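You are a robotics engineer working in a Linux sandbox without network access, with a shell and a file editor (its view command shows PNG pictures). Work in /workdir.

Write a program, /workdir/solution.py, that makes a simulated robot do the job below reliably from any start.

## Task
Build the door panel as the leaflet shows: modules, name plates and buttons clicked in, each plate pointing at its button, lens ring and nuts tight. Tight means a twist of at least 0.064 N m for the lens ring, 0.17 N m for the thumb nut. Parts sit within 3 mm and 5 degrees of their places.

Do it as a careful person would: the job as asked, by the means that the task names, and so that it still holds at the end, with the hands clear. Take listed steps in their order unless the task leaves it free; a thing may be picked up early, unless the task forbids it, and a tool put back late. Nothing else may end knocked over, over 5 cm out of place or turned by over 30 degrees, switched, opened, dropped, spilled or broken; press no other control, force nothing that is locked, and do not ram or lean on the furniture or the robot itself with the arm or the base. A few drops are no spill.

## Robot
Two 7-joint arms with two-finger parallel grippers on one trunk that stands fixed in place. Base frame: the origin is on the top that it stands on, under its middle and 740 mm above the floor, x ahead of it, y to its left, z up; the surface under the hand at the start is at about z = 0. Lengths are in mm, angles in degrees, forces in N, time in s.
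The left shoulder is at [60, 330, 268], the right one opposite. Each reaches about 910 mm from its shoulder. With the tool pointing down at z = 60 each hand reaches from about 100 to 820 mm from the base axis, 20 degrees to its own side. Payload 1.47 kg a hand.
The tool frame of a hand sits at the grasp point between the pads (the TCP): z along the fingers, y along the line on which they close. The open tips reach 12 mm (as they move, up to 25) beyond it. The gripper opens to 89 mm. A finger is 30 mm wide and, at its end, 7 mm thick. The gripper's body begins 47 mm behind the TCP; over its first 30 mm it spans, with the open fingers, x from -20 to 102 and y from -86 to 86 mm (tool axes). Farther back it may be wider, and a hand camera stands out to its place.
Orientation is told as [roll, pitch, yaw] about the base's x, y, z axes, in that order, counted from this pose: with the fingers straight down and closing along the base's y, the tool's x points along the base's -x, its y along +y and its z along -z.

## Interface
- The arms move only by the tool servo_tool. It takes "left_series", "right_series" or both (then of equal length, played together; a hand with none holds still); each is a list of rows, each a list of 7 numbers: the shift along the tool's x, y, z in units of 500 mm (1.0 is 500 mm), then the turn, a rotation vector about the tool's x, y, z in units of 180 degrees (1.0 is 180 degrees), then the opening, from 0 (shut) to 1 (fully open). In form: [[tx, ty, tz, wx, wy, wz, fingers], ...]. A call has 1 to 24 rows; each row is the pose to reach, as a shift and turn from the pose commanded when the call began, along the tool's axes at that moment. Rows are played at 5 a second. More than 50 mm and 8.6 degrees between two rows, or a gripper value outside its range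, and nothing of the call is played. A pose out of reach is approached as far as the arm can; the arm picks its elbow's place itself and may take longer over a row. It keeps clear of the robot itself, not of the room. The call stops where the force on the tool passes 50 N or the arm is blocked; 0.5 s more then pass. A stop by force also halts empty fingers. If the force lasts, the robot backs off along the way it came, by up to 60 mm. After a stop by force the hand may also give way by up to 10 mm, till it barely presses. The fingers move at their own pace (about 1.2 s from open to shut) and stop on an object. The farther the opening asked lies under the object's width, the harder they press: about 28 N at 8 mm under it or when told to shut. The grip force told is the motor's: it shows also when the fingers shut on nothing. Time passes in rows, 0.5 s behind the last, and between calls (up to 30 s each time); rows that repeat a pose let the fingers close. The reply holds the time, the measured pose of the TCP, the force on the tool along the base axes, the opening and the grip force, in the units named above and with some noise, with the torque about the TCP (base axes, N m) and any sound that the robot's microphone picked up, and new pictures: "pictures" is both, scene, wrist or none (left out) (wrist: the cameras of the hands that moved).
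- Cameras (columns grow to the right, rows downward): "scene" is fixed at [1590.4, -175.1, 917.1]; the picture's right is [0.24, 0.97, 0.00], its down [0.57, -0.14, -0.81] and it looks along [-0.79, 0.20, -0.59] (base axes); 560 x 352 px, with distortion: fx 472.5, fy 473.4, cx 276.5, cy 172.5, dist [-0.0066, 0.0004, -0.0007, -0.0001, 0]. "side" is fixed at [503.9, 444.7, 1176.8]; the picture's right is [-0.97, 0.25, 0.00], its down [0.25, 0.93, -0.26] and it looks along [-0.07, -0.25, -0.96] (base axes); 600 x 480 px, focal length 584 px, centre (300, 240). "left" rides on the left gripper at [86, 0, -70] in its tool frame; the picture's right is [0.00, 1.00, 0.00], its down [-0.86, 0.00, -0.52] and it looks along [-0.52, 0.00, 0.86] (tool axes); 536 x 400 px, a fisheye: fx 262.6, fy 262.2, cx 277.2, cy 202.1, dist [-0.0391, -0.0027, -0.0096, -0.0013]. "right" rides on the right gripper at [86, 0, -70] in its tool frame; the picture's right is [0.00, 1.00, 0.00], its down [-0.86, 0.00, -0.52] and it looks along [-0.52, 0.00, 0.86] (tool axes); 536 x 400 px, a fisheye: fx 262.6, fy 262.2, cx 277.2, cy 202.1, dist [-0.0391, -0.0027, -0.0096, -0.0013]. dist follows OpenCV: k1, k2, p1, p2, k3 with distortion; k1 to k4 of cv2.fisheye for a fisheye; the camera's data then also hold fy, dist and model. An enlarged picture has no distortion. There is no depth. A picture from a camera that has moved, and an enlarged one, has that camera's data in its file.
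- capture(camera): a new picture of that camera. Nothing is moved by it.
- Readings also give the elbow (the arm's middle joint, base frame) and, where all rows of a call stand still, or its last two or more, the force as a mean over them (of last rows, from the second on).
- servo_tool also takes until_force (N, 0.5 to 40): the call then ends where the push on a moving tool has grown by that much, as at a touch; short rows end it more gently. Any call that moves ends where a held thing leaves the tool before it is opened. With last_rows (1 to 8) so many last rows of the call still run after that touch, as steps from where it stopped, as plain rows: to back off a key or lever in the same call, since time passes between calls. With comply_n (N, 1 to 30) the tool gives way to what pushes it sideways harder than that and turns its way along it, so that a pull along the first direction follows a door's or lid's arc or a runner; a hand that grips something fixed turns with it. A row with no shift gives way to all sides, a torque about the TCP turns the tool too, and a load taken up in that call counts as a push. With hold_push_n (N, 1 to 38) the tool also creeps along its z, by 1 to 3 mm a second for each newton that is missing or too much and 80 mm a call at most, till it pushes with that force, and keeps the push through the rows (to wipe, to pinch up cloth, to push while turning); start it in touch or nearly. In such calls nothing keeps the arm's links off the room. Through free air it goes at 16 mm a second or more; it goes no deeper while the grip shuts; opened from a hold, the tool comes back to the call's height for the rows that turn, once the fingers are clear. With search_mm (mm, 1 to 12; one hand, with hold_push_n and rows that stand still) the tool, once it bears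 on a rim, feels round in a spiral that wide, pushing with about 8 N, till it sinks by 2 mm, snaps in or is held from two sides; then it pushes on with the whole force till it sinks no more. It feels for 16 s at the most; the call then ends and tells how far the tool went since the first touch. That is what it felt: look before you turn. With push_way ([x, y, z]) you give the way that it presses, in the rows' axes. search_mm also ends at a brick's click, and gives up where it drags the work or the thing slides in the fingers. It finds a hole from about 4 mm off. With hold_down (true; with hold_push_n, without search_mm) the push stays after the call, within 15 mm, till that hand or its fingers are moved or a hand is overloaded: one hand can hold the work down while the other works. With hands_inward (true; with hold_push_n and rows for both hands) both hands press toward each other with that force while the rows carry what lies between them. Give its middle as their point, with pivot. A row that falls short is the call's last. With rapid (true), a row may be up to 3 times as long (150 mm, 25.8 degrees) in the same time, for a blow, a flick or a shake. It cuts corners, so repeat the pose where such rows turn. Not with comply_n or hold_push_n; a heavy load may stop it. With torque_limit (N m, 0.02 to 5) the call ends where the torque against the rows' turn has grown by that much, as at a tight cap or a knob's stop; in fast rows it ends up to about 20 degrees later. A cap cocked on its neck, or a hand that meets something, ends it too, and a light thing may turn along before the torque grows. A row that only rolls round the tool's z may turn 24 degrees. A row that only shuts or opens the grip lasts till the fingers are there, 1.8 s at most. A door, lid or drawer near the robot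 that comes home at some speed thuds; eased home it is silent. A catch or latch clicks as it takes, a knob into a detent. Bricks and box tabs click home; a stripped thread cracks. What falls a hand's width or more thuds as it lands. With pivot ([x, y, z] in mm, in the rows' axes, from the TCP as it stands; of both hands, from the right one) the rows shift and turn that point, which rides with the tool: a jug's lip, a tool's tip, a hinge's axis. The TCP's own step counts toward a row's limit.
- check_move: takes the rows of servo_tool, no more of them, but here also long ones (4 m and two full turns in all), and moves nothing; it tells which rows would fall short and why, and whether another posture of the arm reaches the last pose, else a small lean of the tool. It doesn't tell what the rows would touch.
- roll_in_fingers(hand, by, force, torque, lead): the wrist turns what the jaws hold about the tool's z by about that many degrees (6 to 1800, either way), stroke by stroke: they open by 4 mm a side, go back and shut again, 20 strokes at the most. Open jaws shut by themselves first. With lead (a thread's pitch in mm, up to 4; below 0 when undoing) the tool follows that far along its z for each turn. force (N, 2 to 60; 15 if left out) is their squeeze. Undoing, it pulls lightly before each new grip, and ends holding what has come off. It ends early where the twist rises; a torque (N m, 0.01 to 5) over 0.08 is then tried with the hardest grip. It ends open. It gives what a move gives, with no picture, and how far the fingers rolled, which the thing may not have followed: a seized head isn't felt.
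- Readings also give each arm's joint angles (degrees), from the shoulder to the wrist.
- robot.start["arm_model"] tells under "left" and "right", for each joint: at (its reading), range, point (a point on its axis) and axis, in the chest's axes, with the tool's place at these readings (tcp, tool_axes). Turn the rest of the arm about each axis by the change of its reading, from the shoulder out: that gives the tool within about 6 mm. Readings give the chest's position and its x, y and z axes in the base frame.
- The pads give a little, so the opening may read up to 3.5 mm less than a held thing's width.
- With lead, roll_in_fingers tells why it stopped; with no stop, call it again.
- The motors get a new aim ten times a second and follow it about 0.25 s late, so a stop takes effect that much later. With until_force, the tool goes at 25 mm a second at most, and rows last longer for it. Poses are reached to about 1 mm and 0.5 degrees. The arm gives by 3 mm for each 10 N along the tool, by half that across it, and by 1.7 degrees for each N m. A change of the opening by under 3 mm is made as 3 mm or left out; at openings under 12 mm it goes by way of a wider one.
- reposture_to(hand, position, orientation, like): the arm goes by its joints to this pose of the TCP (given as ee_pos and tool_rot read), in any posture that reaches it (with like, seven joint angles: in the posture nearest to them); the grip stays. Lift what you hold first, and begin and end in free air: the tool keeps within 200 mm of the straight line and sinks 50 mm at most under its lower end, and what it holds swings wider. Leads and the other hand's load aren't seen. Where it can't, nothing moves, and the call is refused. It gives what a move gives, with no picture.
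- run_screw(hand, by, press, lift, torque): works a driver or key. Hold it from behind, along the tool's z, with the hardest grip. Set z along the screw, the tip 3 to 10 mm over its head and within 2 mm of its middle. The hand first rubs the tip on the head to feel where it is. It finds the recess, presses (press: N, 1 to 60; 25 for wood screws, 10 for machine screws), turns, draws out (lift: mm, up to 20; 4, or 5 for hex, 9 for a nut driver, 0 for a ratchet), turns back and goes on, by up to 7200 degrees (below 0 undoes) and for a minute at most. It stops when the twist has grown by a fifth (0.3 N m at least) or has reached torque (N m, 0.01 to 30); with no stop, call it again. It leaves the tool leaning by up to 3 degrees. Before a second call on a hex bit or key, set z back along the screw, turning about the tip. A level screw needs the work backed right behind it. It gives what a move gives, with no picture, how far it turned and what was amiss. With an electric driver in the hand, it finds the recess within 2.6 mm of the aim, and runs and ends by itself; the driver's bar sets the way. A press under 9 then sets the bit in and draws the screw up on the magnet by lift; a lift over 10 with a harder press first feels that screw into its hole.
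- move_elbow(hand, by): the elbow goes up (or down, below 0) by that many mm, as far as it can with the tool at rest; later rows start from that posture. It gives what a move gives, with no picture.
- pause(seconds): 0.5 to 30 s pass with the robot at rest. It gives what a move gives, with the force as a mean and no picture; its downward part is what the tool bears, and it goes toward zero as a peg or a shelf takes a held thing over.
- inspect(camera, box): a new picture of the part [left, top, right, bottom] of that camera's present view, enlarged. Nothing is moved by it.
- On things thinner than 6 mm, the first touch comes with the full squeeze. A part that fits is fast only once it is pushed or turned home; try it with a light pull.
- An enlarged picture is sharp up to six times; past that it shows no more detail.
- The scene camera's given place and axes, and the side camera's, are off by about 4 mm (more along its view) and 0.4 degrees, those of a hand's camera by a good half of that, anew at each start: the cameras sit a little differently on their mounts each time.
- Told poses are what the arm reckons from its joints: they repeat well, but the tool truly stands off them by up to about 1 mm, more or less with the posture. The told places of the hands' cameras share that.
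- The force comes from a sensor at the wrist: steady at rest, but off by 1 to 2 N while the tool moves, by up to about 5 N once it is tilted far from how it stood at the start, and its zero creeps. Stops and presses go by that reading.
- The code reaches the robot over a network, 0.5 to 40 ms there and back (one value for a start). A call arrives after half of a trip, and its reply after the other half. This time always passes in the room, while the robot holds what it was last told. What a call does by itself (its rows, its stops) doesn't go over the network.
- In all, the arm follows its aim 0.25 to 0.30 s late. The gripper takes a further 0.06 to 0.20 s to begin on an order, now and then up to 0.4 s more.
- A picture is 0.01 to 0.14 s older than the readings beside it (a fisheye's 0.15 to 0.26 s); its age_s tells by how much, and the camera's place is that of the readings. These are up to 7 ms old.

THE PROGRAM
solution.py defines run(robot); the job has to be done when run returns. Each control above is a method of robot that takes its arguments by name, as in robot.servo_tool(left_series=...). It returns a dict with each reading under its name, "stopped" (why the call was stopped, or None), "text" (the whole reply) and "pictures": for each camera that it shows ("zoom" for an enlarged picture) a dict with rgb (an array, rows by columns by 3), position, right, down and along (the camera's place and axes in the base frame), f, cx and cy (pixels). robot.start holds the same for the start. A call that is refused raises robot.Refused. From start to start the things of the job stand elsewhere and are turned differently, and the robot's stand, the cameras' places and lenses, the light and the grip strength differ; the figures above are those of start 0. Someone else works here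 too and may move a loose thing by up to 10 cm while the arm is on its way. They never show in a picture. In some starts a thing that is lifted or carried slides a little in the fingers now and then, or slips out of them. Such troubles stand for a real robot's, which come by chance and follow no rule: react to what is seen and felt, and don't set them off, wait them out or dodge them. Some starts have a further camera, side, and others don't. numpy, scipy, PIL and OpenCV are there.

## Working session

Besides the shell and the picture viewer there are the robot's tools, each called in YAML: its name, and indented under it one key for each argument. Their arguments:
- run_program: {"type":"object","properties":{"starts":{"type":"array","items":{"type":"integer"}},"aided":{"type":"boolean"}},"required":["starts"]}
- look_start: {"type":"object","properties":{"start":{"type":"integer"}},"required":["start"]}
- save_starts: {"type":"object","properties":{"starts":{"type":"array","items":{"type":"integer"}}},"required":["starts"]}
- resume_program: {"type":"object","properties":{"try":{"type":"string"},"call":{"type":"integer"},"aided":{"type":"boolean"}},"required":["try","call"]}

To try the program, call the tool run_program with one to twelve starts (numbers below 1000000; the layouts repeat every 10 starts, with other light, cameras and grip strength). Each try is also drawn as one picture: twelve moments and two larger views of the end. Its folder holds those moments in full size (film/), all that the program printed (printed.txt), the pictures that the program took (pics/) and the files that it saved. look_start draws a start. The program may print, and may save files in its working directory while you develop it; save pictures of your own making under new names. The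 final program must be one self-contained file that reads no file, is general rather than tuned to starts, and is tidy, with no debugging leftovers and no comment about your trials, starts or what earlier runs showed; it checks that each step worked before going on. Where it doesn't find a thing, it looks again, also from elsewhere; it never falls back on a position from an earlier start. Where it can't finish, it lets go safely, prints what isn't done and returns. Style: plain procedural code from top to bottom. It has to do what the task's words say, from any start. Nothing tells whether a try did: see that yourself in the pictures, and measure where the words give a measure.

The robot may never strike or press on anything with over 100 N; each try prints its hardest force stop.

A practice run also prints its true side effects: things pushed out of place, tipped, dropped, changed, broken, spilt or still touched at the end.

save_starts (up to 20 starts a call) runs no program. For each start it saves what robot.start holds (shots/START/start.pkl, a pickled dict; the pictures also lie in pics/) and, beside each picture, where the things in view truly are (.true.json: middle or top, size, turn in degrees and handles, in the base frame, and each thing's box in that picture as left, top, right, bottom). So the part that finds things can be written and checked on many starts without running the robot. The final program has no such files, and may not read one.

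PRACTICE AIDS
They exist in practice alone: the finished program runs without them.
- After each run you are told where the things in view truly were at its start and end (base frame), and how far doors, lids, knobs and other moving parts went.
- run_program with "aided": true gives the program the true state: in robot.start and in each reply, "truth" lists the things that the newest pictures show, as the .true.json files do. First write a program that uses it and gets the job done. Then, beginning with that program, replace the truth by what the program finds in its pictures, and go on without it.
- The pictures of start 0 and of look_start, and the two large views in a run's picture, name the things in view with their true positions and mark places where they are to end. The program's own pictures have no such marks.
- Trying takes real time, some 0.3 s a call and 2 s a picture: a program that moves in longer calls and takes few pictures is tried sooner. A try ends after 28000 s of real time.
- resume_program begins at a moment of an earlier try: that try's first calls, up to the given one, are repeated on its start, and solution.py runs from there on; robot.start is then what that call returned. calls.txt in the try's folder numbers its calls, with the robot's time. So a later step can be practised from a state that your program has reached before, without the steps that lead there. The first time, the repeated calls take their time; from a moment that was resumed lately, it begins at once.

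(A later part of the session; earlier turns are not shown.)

```bash
cd /workdir; cat src/j_hand.py src/k_build.py
```

```text
# ---------------------------------------------------------------- taking and putting

def either_way(kind, T):
    """The pose and, for a part that has a direction, that pose turned round."""
    return T @ spin([0, 180] if PERIOD[kind] == 360 else [0])


def loose_parts(name):
    return [thing for thing in THINGS if thing["name"] == name and not thing["done"]]


def find_again(name, near):
    """Looks for one more part of this name: around a point, then all over the table, then on the panel."""
    spot, views, known = apply(inverse(panel()["pose"]), near)[:2], [], len(THINGS)
    stops = sorted(SURVEY, key=lambda s: length(s[1] - near[:2]))
    for some, reach in ((stops[:3], 130 + SHAPES[name.split()[-1]]["size"].max() / 2), (stops[3:], 1500)):
        views += overviews(sorted(some))
        if not find_parts([name], views, np.maximum(spot - reach, TABLE[0]), np.minimum(spot + reach, TABLE[1])):
            break
    else:
        find_on_panel(name, views)
    return THINGS[-1] if len(THINGS) > known else None


def find_lost():
    """Looks for the parts that are not where they were."""
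    lost = [thing for thing in THINGS if thing.get("lost")]
    THINGS[:] = [thing for thing in THINGS if not thing.get("lost")]
    for thing in lost:
        found = find_again(thing["name"], centre(thing))
        if found:
            found.update(found_again=True, tried=thing["tried"])


def confirm(hand, thing):
    """Fits a resting part anew from where the hand waits, and makes sure that it is still there."""
    form, others = thing["form"], screens(thing)
    views = [photo(hand, corners_of(thing), 15)]
    if seen(views[0], apply(thing["pose"], form["points"]), others).mean() < 0.4:
        return
    plumb = np.arange(3) == np.argmax(np.abs(thing["pose"][2, :3]))
    slack = np.r_[np.where(plumb, 0.3, 3), np.where(plumb, 8, 0.5)]
    starts = [T for way in either_way(thing["kind"], thing["pose"]) for T in aside(way)]
    fits = [fit(form, T, views, slack, (2, 1.5, 1, 0.7, 0.5, 0.5), others) for T in starts]
    turned = length(turn_of(inverse(thing["pose"]) @ np.array(fits))) > 90
    scores = [edge_score(form, T, views, others) for T in fits] - 0.04 * turned
    note("confirm", thing, max(scores), inverse(thing["pose"]) @ fits[np.argmax(scores)])
    if max(scores) < (0.15 if thing.get("found_again") else 0.3):
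        thing["lost"] = True
        raise Trouble(f"the {thing['name']} is not where it was")
    name, thing["pose"] = thing["name"], fits[np.argmax(scores)]
    thing["name"] = name_of(thing["kind"], thing["pose"], views)
    if thing["name"] != name:
        raise Trouble(f"what seemed to be the {name} is the {thing['name']}")
    if turned[np.argmax(scores)]:
        raise Trouble(f"the {name} lies the other way round")


def grip(hand, thing, hold, width, spare=10, run_up=30):
    """Goes in from where the hand waits, and closes the fingers on a thing."""
    aim = thing["pose"] @ hold
    if not set_elbow(hand, [backed(aim, run_up), aim]):
        raise Trouble(f"the {hand} arm has no room to take the {thing['name']}")
    glide(hand, backed(aim, run_up))
    if not touch(hand, aim, 5, 4):
        settle(hand, aim, 0.9)
    if length(tool(hand)[:3, 3] - aim[:3, 3]) > 2.5:
        raise Trouble(f"the fingers met something on the way to the {thing['name']}")
    set_fingers(hand, max(width - spare, 0))
    note("grip", thing, gap(hand) - width, inverse(aim) @ tool(hand))
    if not max(width - 0.4 * spare, 1) < gap(hand) < width + 0.4 * spare - 2:
        set_fingers(hand, opening_for(width, spare))
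        thing["lost"] = True
        raise Trouble(f"the fingers did not close on the {thing['name']}")
    off = (inverse(aim) @ tool(hand))[:3, 3] * (1, 0, 1)
    thing.update(hand=hand, width=min(width, round(gap(hand) + 0.5)), hold=hold @ pose(off), found_again=False)


def take(plan):
    """Grips a part as planned."""
    hand, thing = plan["hand"], plan["thing"]
    say(plan)
    thing["pose"] = plan["start"]
    thing["tried"].append((hand, plan["start"] @ plan["hold"]))
    go(hand, hover(thing["pose"] @ plan["hold"]), opening_for(plan["width"], 10))
    confirm(hand, thing)
    grip(hand, thing, plan["hold"], plan["width"])


def drag_free(thing):
    """Drags a part that no hand can take to where one can."""
    plan = plan_drag(thing)
    if not plan:
        raise Trouble(f"no hand can take the {thing['name']}")
    hand, start, end = plan
    go(hand, hover(start), 0)
    if not set_elbow(hand, [start, end]):
        raise Trouble(f"the {hand} arm has no room to drag the {thing['name']}")
    thing["lost"] = True
    glide(hand, backed(start, 30))
    glide(hand, lifted(start, 5), 10)
    if touch(hand, lifted(start, -4), 3, 1):
        note("touch", thing, 0, inverse(start) @ tool(hand))
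        play(hand, line(tool(hand), end - start + tool(hand), 4), hold_push_n=6, push_way=downward(hand))
        note("touch", thing, 0, inverse(end) @ tool(hand))
    glide(hand, lifted(tool(hand), 5), 10)
    glide(hand, hover(tool(hand)), 15)
    find_lost()


def measure(hand, thing):
    """Fits a held part anew, since it may have shifted between the fingers."""
    form, views = thing["form"], [photo(hand, corners_of(thing), 8)]
    pinched = np.arange(3) == np.argmax(np.abs(thing["hold"][:3, 1]))
    plumb = np.arange(3) == np.argmax(np.abs(thing["pose"][2, :3]))
    slack = np.r_[np.where(pinched | plumb, 0.35, 1), np.where(pinched, 3, 0.5)]
    fits = [fit(form, thing["pose"], views, slack, (1.5, 1, 0.7, 0.5, 0.5))]
    scores = [edge_score(form, fits[0], views)]
    if scores[0] < 0.35 or length(apply(fits[0], form["middle"]) - centre(thing)) > 1.2:
        slack = np.r_[np.where(pinched, 0.3, np.where(plumb, 5, 0.7)), np.where(pinched, 10, 1)]
        fits += [fit(form, lifted(thing["pose"], -down), views, slack, (3, 2, 1.5, 1, 0.7, 0.5, 0.5)) for down in (0, 3, 6)]
        scores += [edge_score(form, T, views) - 0.01 for T in fits[1:]]
    note("in hand", thing, max(scores), inverse(tool(hand)) @ fits[np.argmax(scores)] @ thing["hold"])
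    if max(scores) > 0.15:
        thing.update(pose=fits[np.argmax(scores)], hold=inverse(fits[np.argmax(scores)]) @ tool(hand))


def let_go(hand, spare=6):
    """Opens the fingers and draws the hand back."""
    thing = held(hand)
    thing["hand"] = None
    set_fingers(hand, opening_for(thing["width"], spare))
    glide(hand, backed(tool(hand), 30), 15)


def put_down(hand, goal):
    """Lowers the held part onto the mat or table and leaves it there."""
    thing = held(hand)
    go(hand, lifted(goal, 60) @ thing["hold"])
    measure(hand, thing)
    glide(hand, lifted(goal, 12) @ thing["hold"])
    ground = min(clearance(thing["form"], goal[None], [top])[0] for top in things_of("table", "mat"))
    touch(hand, lifted(goal, -ground - 3) @ thing["hold"], 4, 1.5)
    let_go(hand)
    thing["pose"] = lifted(goal, -ground)
    glide(hand, lifted(tool(hand), 50))


def free_hand(hand):
    """After a mishap: lifts the hand clear, and puts down what it still holds."""
    thing = held(hand)
    if thing:
        glide(hand, lifted(tool(hand), max(110 - corners_of(thing)[:, 2].min(), 0)))
        goals, extras = spare_poses(thing, rest_of(thing))
        group = dict(width=thing["width"], holds=thing["hold"][None], cost=[0])
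        costs = turn_costs(hand, [group], goals)[0] + extras
        costs += [min(room_costs(thing, group, T, 6)[0], 50) if cost < np.inf else 0 for T, cost in zip(goals, costs)]
        put_down(hand, goals[np.argmin(costs)])
    elif tool(hand)[2, 3] < 110:
        glide(hand, hover(tool(hand)), 15)


def hand_over(rail):
    """Stands up a rail that lies on its side, if a hand can lift it: the other takes it over by its flange."""
    meetings = pose((400, 0, 220)) @ spin([[180], [0]]) @ pose(turn=(-45, 0, 0))
    plan = cheapest(plan_move(rail, goals, 0, 18, hands=[hand]) for hand, goals in zip(HANDS, meetings))
    if not plan:
        return False
    giver, taker = plan["hand"], OTHER[plan["hand"]]
    take(plan)
    glide(giver, lifted(tool(giver), 70))
    go(giver, plan["goal"] @ rail["hold"])
    measure(giver, rail)
    x, turn = np.array(list(product(range(-70, 71, 5), (0, 180)))).T
    holds = pose(np.outer(x, (1, 0, 0)) + (0, 5.5, 17 + tip_reach(3))) @ spin(turn) @ DOWN
    room = clearance(hand_shape(3, 17), rail["pose"] @ holds, [dict(form=hand_shape(10, 20), pose=tool(giver))], 15)
    hold = holds[np.argmin(best_posture(taker, rail["pose"] @ holds)[1] + np.abs(x) / 25 - room)]
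    go(taker, backed(rail["pose"] @ hold, 60), 17)
    grip(taker, rail, hold, 3)
    set_fingers(giver, 20)
    glide(giver, backed(tool(giver), 100), 15)
    free_hand(taker)
    return True


# ---------------------------------------------------------------- building
# Seats are poses in the panel's frame. For each kind: how far above its seat a part first meets
# the panel, and how far above it the part stays when it is in but not yet pressed or screwed home.

ENTRY = dict.fromkeys(BAYS, 18) | dict(ring=6, plate=6, button=6, rail=8, block=30, nut=10)
PROUD = dict.fromkeys(BAYS, 3.5) | dict(ring=2, plate=1.2, button=1, rail=0, block=4, nut=6)
CLICKING = (*BAYS, "plate", "button")
THREADS = dict(ring=(0.75, 0.11), nut=(1.0, 0.27))  # pitch and tightening torque in N m
STEPS = ([(kind, pose([(x, 0, 12)])) for kind, x in BAYS.items()] + [("ring", pose([(BAYS["camera"], 0, 42)]))]
         + [(colour + " plate", pose([(x, PLATE_Y, PANEL_TOP)])) for colour, x in ROWS.items()]
         + [("button", pose([(x, BUTTON_Y, PANEL_TOP)])) for x in ROWS.values()]
         + 2 * [("rail", spin([0, 180]) @ pose((0, RAIL_Y, PANEL_TOP)))]
         + 2 * [("block", spin([0, 180]) @ pose((STUD_X, 0, PANEL_TOP)))]
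         + 2 * [("nut", spin([0, 180]) @ pose((STUD_X, 0, PANEL_TOP + 20)))])


def limit_of(kind):
    """The height above its seat below which a part is in, and not on a rim."""
    return 13 if kind in BAYS else min(PROUD[kind] + 4, (PROUD[kind] + ENTRY[kind]) / 2)


def seat_view(hand, seat):
    return photo(hand, [apply(panel()["pose"] @ seat, (0, 0, 10))], 90)


def panel_seen(views, cover):
    """The panel's pose as these views show it, with the parts that are in; a further part covers some of it."""
    form = shape([moved((thing["form"]["edges"], thing["form"]["solids"]), thing.get("seat", pose()))
                  for thing in THINGS if thing["done"] or thing is panel()])
    T = fit(form, panel()["pose"], views, (1.5, 1.5, 0.7, 0.1, 0.1, 0.2), (3, 2, 1.5, 1, 0.7, 0.5), [cover])
    note("panel", panel(), edge_score(form, T, views, [cover]), inverse(cover["pose"]) @ T @ inverse(panel()["pose"]) @ cover["pose"])
    return T if edge_score(form, T, views, [cover]) > 0.2 else panel()["pose"]


def fetch(name, seats):
    """Picks up a part of this name in a way that lets it be set in; returns the hand and the seat."""
    kind = name.split()[-1]
    seats = np.concatenate([alike(kind, seat) for seat in seats])
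    goals = lifted(panel()["pose"] @ seats, min(PROUD[kind], 4))
    for worst in (7, 11, 14, 14):
        if not loose_parts(name) and not find_again(name, centre(panel())):
            raise Trouble(f"the {name} is not in sight")
        loose, plans = loose_parts(name), []
        for thing in loose:
            if not any(plan["cost"] < 3 for plan in plans):
                plans += filter(None, [plan_move(thing, goals, 0, worst, kind in THREADS)])
        if not plans and kind == "rail" and any(hand_over(thing) for thing in loose if rest_of(thing) > 45):
            continue
        plan = cheapest(plans) or next(filter(None, map(plan_set_down, loose)), None)
        if not plan:
            drag_free(loose[0])
            continue
        take(plan)
        glide(plan["hand"], lifted(tool(plan["hand"]), 70))
        if plans:
            return plan["hand"], seats[np.argmin(np.abs(goals - plan["goal"]).max((1, 2)))]
        put_down(plan["hand"], plan["goal"])
        plan["thing"]["lost"] = abs(plan["start"][2, :3] @ plan["goal"][2, :3]) < 0.7  # turned over: look at it anew
        find_lost()
    raise Trouble(f"no hand can take the {name}")


def set_in(hand, seat):
    """Lowers the held part into its seat."""
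    thing = held(hand)
    kind, above = thing["kind"], lifted(seat, ENTRY[thing["kind"]] + 22)
    go(hand, lifted(panel()["pose"] @ above, 20) @ thing["hold"])
    if not set_elbow(hand, [panel()["pose"] @ T @ thing["hold"] for T in (above, seat)]):
        raise Trouble(f"the {hand} arm has no room to set the {thing['name']} in")
    for _ in range(3):
        glide(hand, panel()["pose"] @ above @ thing["hold"])
        measure(hand, thing)
        aim = panel_seen([seat_view(hand, seat)], thing) @ seat
        glide(hand, lifted(aim, ENTRY[kind] + 4) @ thing["hold"])
        settle(hand, lifted(aim, ENTRY[kind] + 4) @ thing["hold"], 0.8 if kind in BAYS else 0.4)
        touch(hand, lifted(aim, min(PROUD[kind], 4) - 3.5) @ thing["hold"], 12 if kind in BAYS else 5, 1.5)
        note("touch", thing, 0, inverse(aim) @ thing["pose"])
        if (thing["pose"] - aim)[2, 3] > limit_of(kind) - 1.2:
            play(hand, [tool(hand)] * 2, hold_push_n=8, push_way=downward(hand), search_mm=3)
            note("search", thing, 0, inverse(aim) @ thing["pose"])
        if (thing["pose"] - aim)[2, 3] < limit_of(kind) and length((thing["pose"] - aim)[:2, 3]) < 4.5:
            return thing
        glide(hand, lifted(tool(hand), 20), 10)
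    raise Trouble(f"the {thing['name']} does not go in")


def sits(thing, seat, views, highest):
    """Whether the views show a part in its seat, at most this much too high."""
    T = panel_seen(views, thing)
    others = [other for other in resting(thing) if other["done"]] + [dict(panel(), pose=T)]
    fits = [fit(thing["form"], lifted(way, height), views, (0.5, 0.5, 2, 2, 2, 2), (1.5, 1, 0.7, 0.5, 0.5), others)
            for way in either_way(thing["kind"], T @ seat) for height in np.arange(0, ENTRY[thing["kind"]] + 1, 2.5)]
    turned = length(turn_of(inverse(T @ seat) @ np.array(fits))) > 90
    scores = [edge_score(thing["form"], found, views, others) for found in fits] - 0.07 * turned / len(views)
    off, score = inverse(T @ seat) @ fits[np.argmax(scores)], max(scores)
    note("seated", thing, score, off)
    good = score > 0.15 and length(off[:2, 3]) < 2.5 and off[2, 3] < highest and length(turn_of(off)) < 4.5
    thing.update(pose=panel()["pose"] @ seat @ off, lost=not good and score < 0.35)
    return good


def check_seat(hand, thing, seat, highest):
    """Makes sure by a picture that a part which the hand has left sits in its seat."""
    glide(hand, lifted(tool(hand), max(corners_of(thing)[:, 2].max() + 72 - tool(hand)[2, 3], 0)))
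    if not sits(thing, seat, [seat_view(hand, seat)], highest):
        raise Trouble(f"the {thing['name']} does not seem to be in its seat")


def left_in_seat(name, seats):
    """A part that an earlier attempt has left in one of the seats, as seen from two sides, and that seat."""
    for thing, seat in product(loose_parts(name), seats):
        T, views = panel()["pose"] @ seat, []
        if length((thing["pose"] - T)[:2, 3]) < 10:
            thing["pose"] = lifted(T, PROUD[thing["kind"]])
            study([top_of(corners_of(thing))], views)
            unfixed = thing["kind"] in THREADS or thing["kind"] in CLICKING and not STATE["clicks"]
            if views and sits(thing, seat, views, limit_of(thing["kind"]) + 1 if unfixed else 2.5):
                return thing, seat
    return None


def press(thing, seat):
    """Presses a part home with the finger tips, until it clicks."""
    opening, top = (24, 29.4) if thing["kind"] == "camera" else (0, thing["form"]["corners"][:, 2].max())
    tools = panel()["pose"] @ seat @ spin(np.arange(0, 360, 30)) @ pose((0, 0, top + tip_reach(opening))) @ DOWN
    costs = [best_posture(hand, tools)[1] + np.abs(polar(hand, tools)[:, 5] - polar(hand, tool(hand))[5]) / 90
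             + length((tool(hand) - tools[0])[:3, 3]) / 100 + reluctance(thing, hand, tools) for hand in HANDS]
    which, k = np.unravel_index(np.argmin(costs), np.shape(costs))
    hand, home = HANDS[which], tools[k]
    thing["tried"].append((hand, home))
    go(hand, lifted(home, 50), opening)
    check_seat(hand, thing, seat, limit_of(thing["kind"]) + 1)
    set_elbow(hand, [home])
    glide(hand, lifted(home, 3 + (inverse(panel()["pose"] @ seat) @ thing["pose"])[2, 3]))
    free, slant = force_on(hand), apply(spin(bearing_of(hand, home[:3, 3])), (-0.45, 0, -1))
    for _ in range(24):
        push, left = force_on(hand) - free, (tool(hand) - home)[2, 3]
        jolt = push[2] * left > 125 + 15 * len(thing["tried"])  # the part would shoot home too hard
        if push[2] > (12 if STATE["clicks"] else 48) or left < -5 or jolt:
            break
        step = slant * (3 if push[2] < 38 else 1.5) + push * (0.25, 0.25, 0)  # the arm gives upward and outward
        if play(hand, [pose(step) @ tool(hand)] * 2)["stopped"]:
            break
        note("press", thing, STATE["clicks"], inverse(home) @ tool(hand))
    glide(hand, lifted(tool(hand), 50), 15)
    if not STATE["clicks"]:
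        raise Trouble(f"the {thing['name']} did not click in")


def screw(thing, seat):
    """Turns a ring or nut until it is tight."""
    if not thing["hand"]:
        plan = plan_move(thing, thing["pose"][None], 0, 14, True)
        if not plan:
            raise Trouble(f"no hand can turn the {thing['name']}")
        take(plan)
    (lead, torque), hand = THREADS[thing["kind"]], thing["hand"]
    thing["hand"], stops = None, 0
    for _ in range(8):
        reply = order("roll_in_fingers", hand=hand, by=1800, force=60 if stops else 15, torque=torque, lead=lead)
        note("roll", thing, 0, inverse(thing["pose"]) @ tool(hand) @ inverse(thing["hold"]))
        slip = re.search(r"too hard.*?about ([\d.]+) N m", reply["text"])
        stops += "rose to the torque" in reply["text"] or bool(slip and float(slip[1]) > 0.8 * torque)
        if stops == 2 or gap(hand) < thing["width"] / 2:
            break
    OPENING[hand] = gap(hand)
    glide(hand, backed(tool(hand), 30), 15)
    if stops < 2:
        raise Trouble(f"the {thing['name']} does not get tight")
    check_seat(hand, thing, seat, 2.5)


def bring(name, seats):
    """Fetches a part and sets it in; returns it and its seat. A part that is to be turned stays in the hand."""
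    find_lost()
    hand, seat = fetch(name, seats)
    STATE["clicks"] = 0
    thing = set_in(hand, seat)
    thing["tried"] = []
    if thing["kind"] not in THREADS:
        let_go(hand)
        if STATE["clicks"] or thing["kind"] not in CLICKING:
            check_seat(hand, thing, seat, 2.5)
    return thing, seat


def install(name, seats):
    """Brings a part into its seat and makes it fast."""
    thing, seat = left_in_seat(name, seats) or bring(name, seats)
    if thing["kind"] in THREADS:
        screw(thing, seat)
    elif thing["kind"] in CLICKING and not STATE["clicks"]:
        press(thing, seat)
    thing.update(done=True, seat=seat, pose=panel()["pose"] @ seat)


def steps_left():
    """The leaflet's steps that are not yet done, each with the seats that are still free."""
    done, steps = [thing for thing in THINGS if thing["done"]], []
    for name, seats in STEPS:
        free = [seat for seat in seats if all(length((thing["seat"] - seat)[:3, 3]) > 1 for thing in done)]
        if len(free) > sum(name == other for other, _ in steps) * (len(seats) - 1):
            steps.append((name, free))
    return steps


def build():
    """Works through the leaflet's steps in their order; a step that fails is tried again."""
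    failures = 0
    while steps_left():
        name, seats = steps_left()[0]
        try:
            for hand in HANDS if failures else ():
                free_hand(hand)
            install(name, seats)
            failures = 0
        except Trouble as trouble:
            print(f"{name}: {trouble}")
            failures += 1
            if failures == 8:
                raise


def look_around():
    """Finds the leaflet, the panel and the parts."""
    views = []
    for _ in range(3):
        views += overviews(SURVEY)
        T = None if things_of("leaflet") else find_leaflet(views)
        if T is not None:
            add_thing("leaflet", "leaflet", T)
        T = find_panel(views)
        if T is not None:
            break
    else:
        raise Trouble("the panel is not in sight")
    add_thing("panel", "panel", T)
    add_thing("mat", "mat", T)
    views = clear_panel(views)
    T = pose_of_axes(*(calibrate("right", views) + calibrate("left", views))[:3].T / 2)
    for thing in things_of("panel", "mat"):
        thing["pose"] = T
    find_parts([name for name, _ in STEPS], views, *TABLE)


def run(robot):
    begin(robot)
    try:
        for hand in HANDS:
            glide(hand, lifted(tool(hand), 400 - tool(hand)[2, 3]))
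        for hand in HANDS:
            reposture(hand, ARM[hand]["home"], ARM[hand]["parked"][0])
        look_around()
        build()
        put_leaflet_back()
    except Trouble as trouble:
        print(f"Giving up: {trouble}. Parts not in place:", ", ".join(name for name, _ in steps_left()) or "none")
    for hand in HANDS:
        with suppress(Trouble):
            free_hand(hand)
            park(hand)
```

```bash
cd /workdir; cat src/h_scene.py src/e_room.py
```

```text
# ---------------------------------------------------------------- finding the things

def raised_points(views):
    """Points well above the table, from features that two views share."""
    sift, matcher = cv2.SIFT_create(1200, contrastThreshold=0.02), cv2.BFMatcher()
    features, points = [], [np.zeros((0, 3))]
    for view in views:
        keys, codes = sift.detectAndCompute(cv2.cvtColor(view["rgb"], cv2.COLOR_RGB2GRAY), None)
        if len(keys) > 10:
            rays = np.c_[(cv2.KeyPoint_convert(keys) - view["centre"]) / view["f"], np.ones(len(keys))]
            features.append((eye(view)[:3, 3], unit(rays @ eye(view)[:3, :3].T), codes))
    for (a, rays_a, codes_a), (b, rays_b, codes_b) in combinations(features, 2):
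        if 50 < length(a - b) < 350:
            pairs = np.array([(m.queryIdx, m.trainIdx) for m, second in matcher.knnMatch(codes_a, codes_b, 2)
                              if m.distance < 0.8 * second.distance], int).reshape(-1, 2)
            u, v = rays_a[pairs[:, 0]], rays_b[pairs[:, 1]]
            across = np.cross(u, v)
            far = np.sum(np.cross(b - a, v) * across, 1) / (length(across) ** 2 + 1e-9)
            met = a + far[:, None] * u
            points.append(met[(np.abs(unit(across) @ (b - a)) < 4) & (far > 120) & (met[:, 2] > 45) & (met[:, 2] < 330)])
    return np.concatenate(points)


def main_plane(points):
    """A frame on the plane that holds most of the points, and how many it holds."""
    a, b, c = points[np.random.default_rng(0).integers(len(points), size=(3, 1500))]
    normals = unit(np.cross(b - a, c - a))
    near = (np.abs(normals @ points.T - np.sum(normals * a, 1)[:, None]) < 4) & (length(normals) > 0.5)[:, None]
    chosen = points[near[np.argmax(near.sum(1))]]
    middle = np.median(chosen, 0)
    normal = np.linalg.svd(chosen - chosen.mean(0), full_matrices=False)[2][2]
    normal = normal * np.sign(normal[2])
    return pose(middle + normal * (normal @ (chosen.mean(0) - middle)), turn_onto(UP, normal)), len(chosen)


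def find_leaflet(views):
    """The pose of the leaflet's stand, or None."""
    form, points = SHAPES["leaflet"], raised_points(views)
    plane, count = main_plane(points) if len(points) > 30 else (None, 0)
    if count < 30:
        return None
    grid = cells((-400, -400), (400, 400))
    found = search(form, spin(np.arange(360)) @ pose((0, -150, 0)), edge_maps(views, plane, grid), grid)
    return fit(form, plane @ found[0][0], views, (4, 4, 4, 1.5, 1.5, 1.5), (6, 4, 3, 2, 2)) if found else None


def find_panel(views):
    """The pose of the panel's chassis on its mat, or None."""
    form, grid, others = SHAPES["panel"], cells((100, -400), (800, 400)), things_of("leaflet")
    found = search(form, ways_to_lie("panel", UP, [MAT_TOP]), edge_maps(views, pose(), grid, others), grid)
    slack = (5, 5, 0.1, 0.05, 0.05, 2)
    fits = [fit(SHAPES["station"], T, views, slack, (12, 9, 6, 4, 3, 2), others) for T, _ in found[:3]]
    scores = [edge_score(SHAPES["station"], T, views, others, 2.5) for T in fits]
    return fits[np.argmax(scores)] if max(scores, default=0) > 0.2 else None


def panel():
    return things_of("panel")[0]


def screens(*but):
    """The things that can hide a part from a camera."""
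    return [thing for thing in resting(*but) if thing["kind"] not in ("table", "mat")]


def mat_rim(points):
    """How far points in the panel's frame lie outside the mat, seen from above."""
    return np.max(np.abs(points[..., :2] - SHAPES["mat"]["middle"][:2]) - SHAPES["mat"]["size"][:2] / 2, -1)


def clutter(views, grid, others):
    """How unlike the bare mat or table (0 to 1) each cell of a grid in the panel's frame looks."""
    rim = mat_rim(grid)
    points, maps = apply(panel()["pose"], grid - MAT_TOP * (rim > 0)[..., None] * UP), []
    for view in views:
        shown = (shown_cells(view, points, others) > 0) & (np.abs(rim) > 4)
        image = np.log(cv2.GaussianBlur(sample(view["rgb"], project(view, points)).astype(np.float32), (0, 0), 1) + 8)
        image = np.dstack([150 * image.mean(2), 500 * np.diff(image, axis=2)])
        for ground in (shown & (rim < 0), shown & (rim > 0)):
            image[ground] -= np.median(image[ground], 0) if ground.any() else 0
        image = image * shown[..., None] + 128
        coarse = np.pad(np.clip(image[::3, ::3], 0, 255).astype(np.uint8), ((1, 1), (1, 1), (0, 0)), constant_values=128)
        image -= cv2.resize(cv2.medianBlur(coarse, 27)[1:-1, 1:-1], image.shape[1::-1])
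        image[..., 0] = np.maximum(image[..., 0], 0.4 * image[..., 0])  # shadows count less
        maps.append(np.where(shown, length(image), np.inf))
    count = np.isfinite(maps).sum(0)
    typical = np.take_along_axis(np.sort(maps, 0), count[None] // 2, 0)[0]
    return np.where(count > 0, np.clip(typical / np.where(rim < 0, 15, 36) - 0.6, 0, 1), 0.3)


def footprints(things, grid, margin):
    """The cells of a grid in the panel's frame that lie under the things, or within a margin of them."""
    covered = np.zeros(grid.shape[:2], np.uint8)
    for thing in things:
        for body in thing["form"]["solids"]:
            corners = apply(inverse(panel()["pose"]) @ thing["pose"], body["corners"]) - grid[0, 0]
            cv2.fillConvexPoly(covered, cv2.convexHull(np.round(corners[:, :2] / CELL).astype(np.int32)), 1)
    return cv2.distanceTransform(1 - covered, cv2.DIST_L2, 5) * CELL <= margin


def blobs(filled, grid, least):
    """The cells of each patch of clutter that no known thing explains and that has this area at least."""
    patches = cv2.morphologyEx((filled > 0.5).astype(np.uint8), cv2.MORPH_CLOSE, np.ones((7, 7)))
    labels, count = ndimage.label(ndimage.binary_opening(patches & ~footprints(screens(), grid, 5), np.ones((4, 4))))
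    found = (grid[labels == k + 1] for k in range(count))
    return [blob for blob in found if len(blob) * CELL ** 2 >= least]


def propped(form, T):
    """The pose tilted as if the shape lay across the mat's rim."""
    points = apply(T, form["corners"])
    ground = MAT_TOP * (mat_rim(apply(inverse(panel()["pose"]), points)) < 0)
    foot = vec(*points.mean(0)[:2], points[:, 2].min())
    x, y, height = np.linalg.lstsq(np.c_[(points - foot)[:, :2], np.ones(len(points))], ground, rcond=None)[0]
    return lifted(turned_about(T, foot, turn_onto(UP, vec(-x, -y, 1))), height - foot[2])


def levelled(kind, T):
    """The pose made exactly level if the part lies nearly so, wholly on the mat or wholly off it."""
    form = SHAPES[kind]
    up = min((apply(T, way) - T[:3, 3] for way in RESTS[kind]), key=lambda way: angle_between(way, UP))
    level = turned_about(T, apply(T, form["middle"]), turn_onto(up, UP))
    points = apply(level, form["corners"])
    on_mat = mat_rim(apply(inverse(panel()["pose"]), points)) < 0
    level = lifted(level, MAT_TOP * on_mat.any() - points[:, 2].min())
    shift = length(points - apply(T, form["corners"])).max() + length(apply(level, form["corners"]) - points).max()
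    return level if on_mat.all() == on_mat.any() and shift < 3 else T


def name_of(kind, T, views):
    """What a part is called. Name plates differ by colour, which glare washes out on some faces."""
    if kind != "plate":
        return kind
    points = apply(T, SHAPES[kind]["middle"] + AROUND * (6.5, 9, 5.5))
    red, green, blue = np.concatenate([sample(view["rgb"], project(view, points)) for view in views]).T + 8.0
    greenness, yellowness = np.percentile([green / red, red / blue], 80, axis=1)
    return ("yellow" if yellowness > 1.65 else "green" if greenness > 1.3 else "white") + " plate"


def hands_by_distance(point):
    return sorted(HANDS, key=lambda hand: length(point - ARM[hand]["shoulder"]))


def bearing_of(hand, point):
    return heading(point - ARM[hand]["shoulder"])


def from_new_side(points, origin, views):
    """Whether a camera at the origin sees the points from another side than the views do."""
    middle = points.mean(0)
    return all(angle_between(origin - middle, eye(view)[:3, 3] - points).min() > 13 for view in views)


def sharp_views(points, views):
    """The views that show the points large and unhidden, each from another side."""
    middle, span, sharp = points.mean(0), length(np.ptp(points, axis=0)), []
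    for view in views[::-1]:
        scale = view["f"] / max(apply(inverse(eye(view)), middle)[2], 50)
        if (scale > min(2.6, 230 / span) and from_new_side(points, eye(view)[:3, 3], sharp)
                and seen(view, points, screens()).mean() > 0.7):
            sharp.append(view)
    return sharp


def top_of(points):
    """The points, raised to just above the highest of them."""
    return points * (1, 1, 0) + (points[:, 2].max() + 1) * UP


def study(spots, views):
    """Adds views until each spot, a cloud of points, shows sharply from two sides."""
    for points in spots:
        middle, span = points.mean(0), length(np.ptp(points, axis=0))
        for hand in np.repeat(hands_by_distance(middle), 2).tolist():
            sharp = sharp_views(points, views)
            earlier = [eye(view)[:3, 3] + point - middle for view in sharp for point in points[::4]]
            if len(sharp) >= 2 or not come_to_see(hand, middle, max(200, span), bearing_of(hand, middle), earlier):
                continue
            for other in spots:
                sharp = sharp_views(other, views)
                if other is points or (len(sharp) < 2 and in_sight(hand, other)
                                       and from_new_side(other, (tool(hand) @ MOUNT[hand])[:3, 3], sharp)):
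                    views.append(photo(hand, other, 35))


def hollow(kind, thing):
    """How deep a part can lie within the outline of a thing."""
    return (18 if kind in BAYS else 5) * (thing is panel())


def merit_of(kind, T, views, others):
    """How well a resting part's pose explains the views, less what it hovers above things or sinks into them."""
    below = things_of("table", "mat") + others
    gaps = vec(*(clearance(SHAPES[kind], T[None], [thing])[0] for thing in below))
    amiss = max(gaps.min(), -np.min(gaps + [hollow(kind, thing) for thing in below]))
    return edge_score(SHAPES[kind], T, views, others) * (0.95 + 0.05 * T[2, 2]) - 0.04 * max(amiss - 1, 0)


def best_fit(kind, starts, views, others, lean=1):
    """The best pose of a resting part from several starts: merit, kind, pose. A level start may lean that much."""
    form, fits = SHAPES[kind], []
    for T in starts:
        plumb = np.abs(T[2, :3]) > 0.999
        slack = (3, 3, 3, *np.where(plumb | ~plumb.any(), 8, lean))
        fits.append(fit(form, T, views, slack, (3, 2, 1.5, 1, 0.7, 0.5), others))
    return max(((merit_of(kind, T, views, others), kind, T) for T in fits), key=lambda option: option[0])


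def aside(T):
    return pose([(0, 0, 0), (2, 0, 0), (-2, 0, 0), (0, 2, 0), (0, -2, 0)]) @ T


def nearby(kind, T):
    """Poses that a fit may have missed: a little aside, the other way round, or the right way up."""
    middle = pose(SHAPES[kind]["middle"] * UP)
    turned = T @ middle @ pose(turn=180 * np.eye(3)) @ inverse(middle)
    return [*aside(T), *(other for other in turned if other[2, 2] > -0.7)]


def fits_in(kind, views, layer, grid, filled, effort):
    """The likeliest poses of a kind of part on a grid, some for each way to lie, with their merit."""
    form, others = SHAPES[kind], screens()
    for up in RESTS[kind]:
        peaks = [T for T, _ in search(form, ways_to_lie(kind, up, (-MAT_TOP, 0)), layer, grid, filled)[:30]]
        peaks = panel()["pose"] @ np.reshape(peaks, (-1, 4, 4))
        peaks = peaks[clearance(form, peaks, others) > -3][:1 + effort ** 2]
        for T, turn in product(peaks, {period_of(kind, up) * k / 2 / effort for k in range(2 * effort)}):
            level = turned_about(T, apply(T, form["middle"] * UP), turn * UP)
            tilted = propped(form, level)
            starts = [level, tilted] if np.abs(tilted - level)[2].max() > 0.02 else [level]
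            yield best_fit(kind, starts, views, others, effort ** 3)


def find_parts(names, wide, low, high):
    """Looks for the named parts in a region of the panel's frame and adds them; returns the names left."""
    names, views, grid = list(names), [], cells(low, high)
    for (group, area), (least, effort) in product(((LARGE, 700), (SMALL, 130)), ((0.45, 1), (0.3, 2))):
        kinds, options = sorted({name.split()[-1] for name in names} & set(group)), []
        if not kinds:
            continue
        filled = clutter(wide, grid, screens())
        patches = sorted(blobs(filled, grid, area), key=lambda blob: blob[:, 0].mean())
        spots = [apply(panel()["pose"], blob[::len(blob) // 30 + 1] + 8 * UP) for blob in patches]
        study(spots, views)
        for blob, points in zip(patches, spots):
            sharp, window = sharp_views(points, views)[:3], cells(blob.min(0)[:2] - 20, blob.max(0)[:2] + 20)
            layer = edge_maps(sharp, panel()["pose"], window, screens(), fine=3)
            inside = sample(filled.astype(np.float32), (window - grid[0, 0])[..., :2] / CELL)
            fits = [option for kind in kinds if sharp and SHAPES[kind]["size"].max() < 1.5 * length(np.ptp(blob, axis=0)) + 10
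                    for option in fits_in(kind, sharp, layer, window, inside, effort)]
            for _, kind, T in sorted(fits, key=lambda option: -option[0])[:6]:
                merit, _, T = best_fit(kind, nearby(kind, T), sharp, screens())
                options.append((merit, name_of(kind, T, sharp), levelled(kind, T)))
        for merit, name, T in sorted(options, key=lambda option: -option[0]):
            kind = name.split()[-1]
            if merit > least and name in names and clearance(SHAPES[kind], T[None], screens())[0] > -3:
                add_thing(name, kind, T)
                note(name, THINGS[-1], merit, T)
                names.remove(name)
    return names


def places_on_panel(kind, views):
    """The likeliest poses of a part that lies on the panel or leans against it."""
    form, frame, levels = SHAPES[kind], panel()["pose"], np.arange(1, 23)
    reach = panel()["form"]["size"][:2] / 2 + form["size"].max() / 3 + 10
    grid = cells(-reach, reach)
    points = grid + levels[:, None, None, None] * LEVEL * UP
    gaps = [distance(thing["form"]["solids"], apply(inverse(thing["pose"]) @ frame, points)) for thing in screens()]
    room = np.min([gap + hollow(kind, thing) for gap, thing in zip(gaps, screens())], 0)
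    layer, nearest = edge_maps(views, frame, grid, things_of(*TALL), fine=2), np.min(gaps, 0)
    stacks = [np.array([layer(level, direction) for level in levels]) * (nearest > 3) for direction in range(8)]
    possible = (room > form["size"].min() / 2 - 3) & (nearest < form["size"].max() / 2 + 4)
    return frame @ search_space(form, stacks, points, possible)


def find_on_panel(name, wide):
    """Looks for a part that has fallen onto the panel, and adds it."""
    kind, views, options = name.split()[-1], [], []
    study([apply(panel()["pose"], AROUND * (45, 40, 10) + (x, 0, 50)) for x in (-120, -40, 40, 120)], views)
    fits = [best_fit(kind, [T], views, screens(), 8) for T in places_on_panel(kind, views + wide)]
    for _, _, T in sorted(fits, key=lambda option: -option[0])[:5]:
        points = top_of(apply(T, SHAPES[kind]["corners"]))
        study([points], views)
        merit, _, T = best_fit(kind, nearby(kind, T), views, screens(), 8)
        if name_of(kind, T, sharp_views(points, views) or views) == name:
            options.append((merit, T))
    merit, T = max(options, key=lambda option: option[0], default=(0, pose()))
    note("on panel", None, merit, T)
    if merit > 0.3:
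        add_thing(name, kind, T)


def calibrate(hand, views):
    """Corrects the mount of a hand's camera from views of the panel with the hand turned different ways."""
    for x, turn in ((-60, -80), (-90, 0), (90, 0), (60, 80)):
        point = apply(panel()["pose"], (x, 0, PANEL_TOP))
        if come_to_see(hand, point, 250, bearing_of(hand, point) + turn):
            views.append(photo(hand, [point], 120))
    own, slack = [view for view in views if view["hand"] == hand], (3, 3, 0.1, 0.05, 0.05, 0.5)
    T = fit(SHAPES["station"], panel()["pose"], own, slack, (5, 4, 3, 2, 1.5), things_of("leaflet"), hand)
    return fit(SHAPES["panel"], T, own, slack, (1.5, 1, 0.7, 0.5, 0.5), things_of("leaflet"), hand)


# ---------------------------------------------------------------- what stands where
# A thing has a name, a kind, a shape and a pose. While a hand holds it, "hand" names that hand
# and "hold" is the tool's pose in the thing's frame.

THINGS = []
ARM_MARGIN = dict(leaflet=8, trunk=8, panel=8, table=35)


def add_thing(name, kind, T):
    THINGS.append(dict(name=name, kind=kind, form=SHAPES[kind], pose=T, hand=None, hold=None, done=False, tried=[]))
    return THINGS[-1]


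def things_of(*kinds):
    return [thing for thing in THINGS if thing["kind"] in kinds]


def resting(*but):
    """The things that no hand holds, without the given ones."""
    return [thing for thing in THINGS if not thing["hand"] and not any(thing is other for other in but)]


def held(hand):
    return next((thing for thing in THINGS if thing["hand"] == hand), None)


def centre(thing):
    return apply(thing["pose"], thing["form"]["middle"])


def corners_of(thing):
    return apply(thing["pose"], thing["form"]["corners"])


def clearance(form, poses, things, far=25.0):
    """The least distance of a shape from the things in each of its poses, up to far."""
    room = np.full(len(poses), far, float)
    for thing in things:
        other, relative = thing["form"], inverse(thing["pose"]) @ poses
        spread = apply(relative, form["corners"]) - other["middle"]
        outside = np.maximum(spread.min(1), -spread.max(1)) - other["size"] / 2
        near = np.flatnonzero((outside.max(1) < room) & (room > -3))
        if len(near):
            inward = distance(other["solids"], apply(relative[near], form["points"])).min(1)
            outward = distance(form["solids"], apply(inverse(relative[near]), other["points"])).min(1)
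            room[near] = np.minimum(room[near], np.minimum(inward, outward))
    return room


def arm_ease(hand, joints, miss):
    """How much room the arm has in each posture: to its limits, itself, the other arm and tall things."""
    low, high = ARM[hand]["range"].T
    ease = np.minimum(joints - low, high - joints).min(1) - 5
    ease = np.minimum(ease, np.minimum(joints[:, 3] - 38, joints[:, 5] - 4))  # elbow and wrist stay bent
    balls, radii = arm_balls(hand, joints)
    other = arm_balls(OTHER[hand], joints_of(OTHER[hand]) if held(OTHER[hand]) else ARM[OTHER[hand]]["parked"])[0]
    for others, sizes, own in ((balls[:, :12], radii[:12], np.r_[24:36]), (other, radii + 12, np.r_[24:36, 39])):
        apart = length(others[:, :, None] - balls[:, None, own]) - sizes[:, None] - radii[own]
        ease = np.minimum(ease, apart.min((1, 2)))
    for thing in things_of(*ARM_MARGIN):
        if not thing["hand"]:
            room = distance(thing["form"]["solids"], apply(inverse(thing["pose"]), balls[:, 4:36])) - radii[4:36]
            ease = np.minimum(ease, room.min(1) - ARM_MARGIN[thing["kind"]])
    return np.where(miss < 1, ease, -100)


def strain(joints, ease):
    """A cost for postures with little room left, a swung elbow, or the wrist rolled far or nearly straight."""
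    return (np.maximum(12 - ease, 0) / 6 + np.abs(joints[:, 2]) / 70 + np.maximum(np.abs(joints[:, 6]) - 110, 0) / 25
            + np.maximum(30 - joints[:, 5], 0) / 15)


def best_posture(hand, poses):
    """For each tool pose the joint angles with the least strain, and that strain (infinite if there are none)."""
    best, least = np.zeros((len(poses), 7)), np.full(len(poses), np.inf)
    hopeful = length(apply(poses, (0, 0, -230)) - ARM[hand]["shoulder"]) < 720
    for elbow in ELBOWS:
        todo = np.flatnonzero(hopeful & (least > abs(elbow) / 70 + 0.3))
        if len(todo):
            joints, miss = posture(hand, poses[todo], elbow)
            ease = arm_ease(hand, joints, miss)
            cost = np.where(ease > 0, strain(joints, ease), np.inf)
            better = cost < least[todo]
            best[todo[better]], least[todo[better]] = joints[better], cost[better]
    return best, least
```

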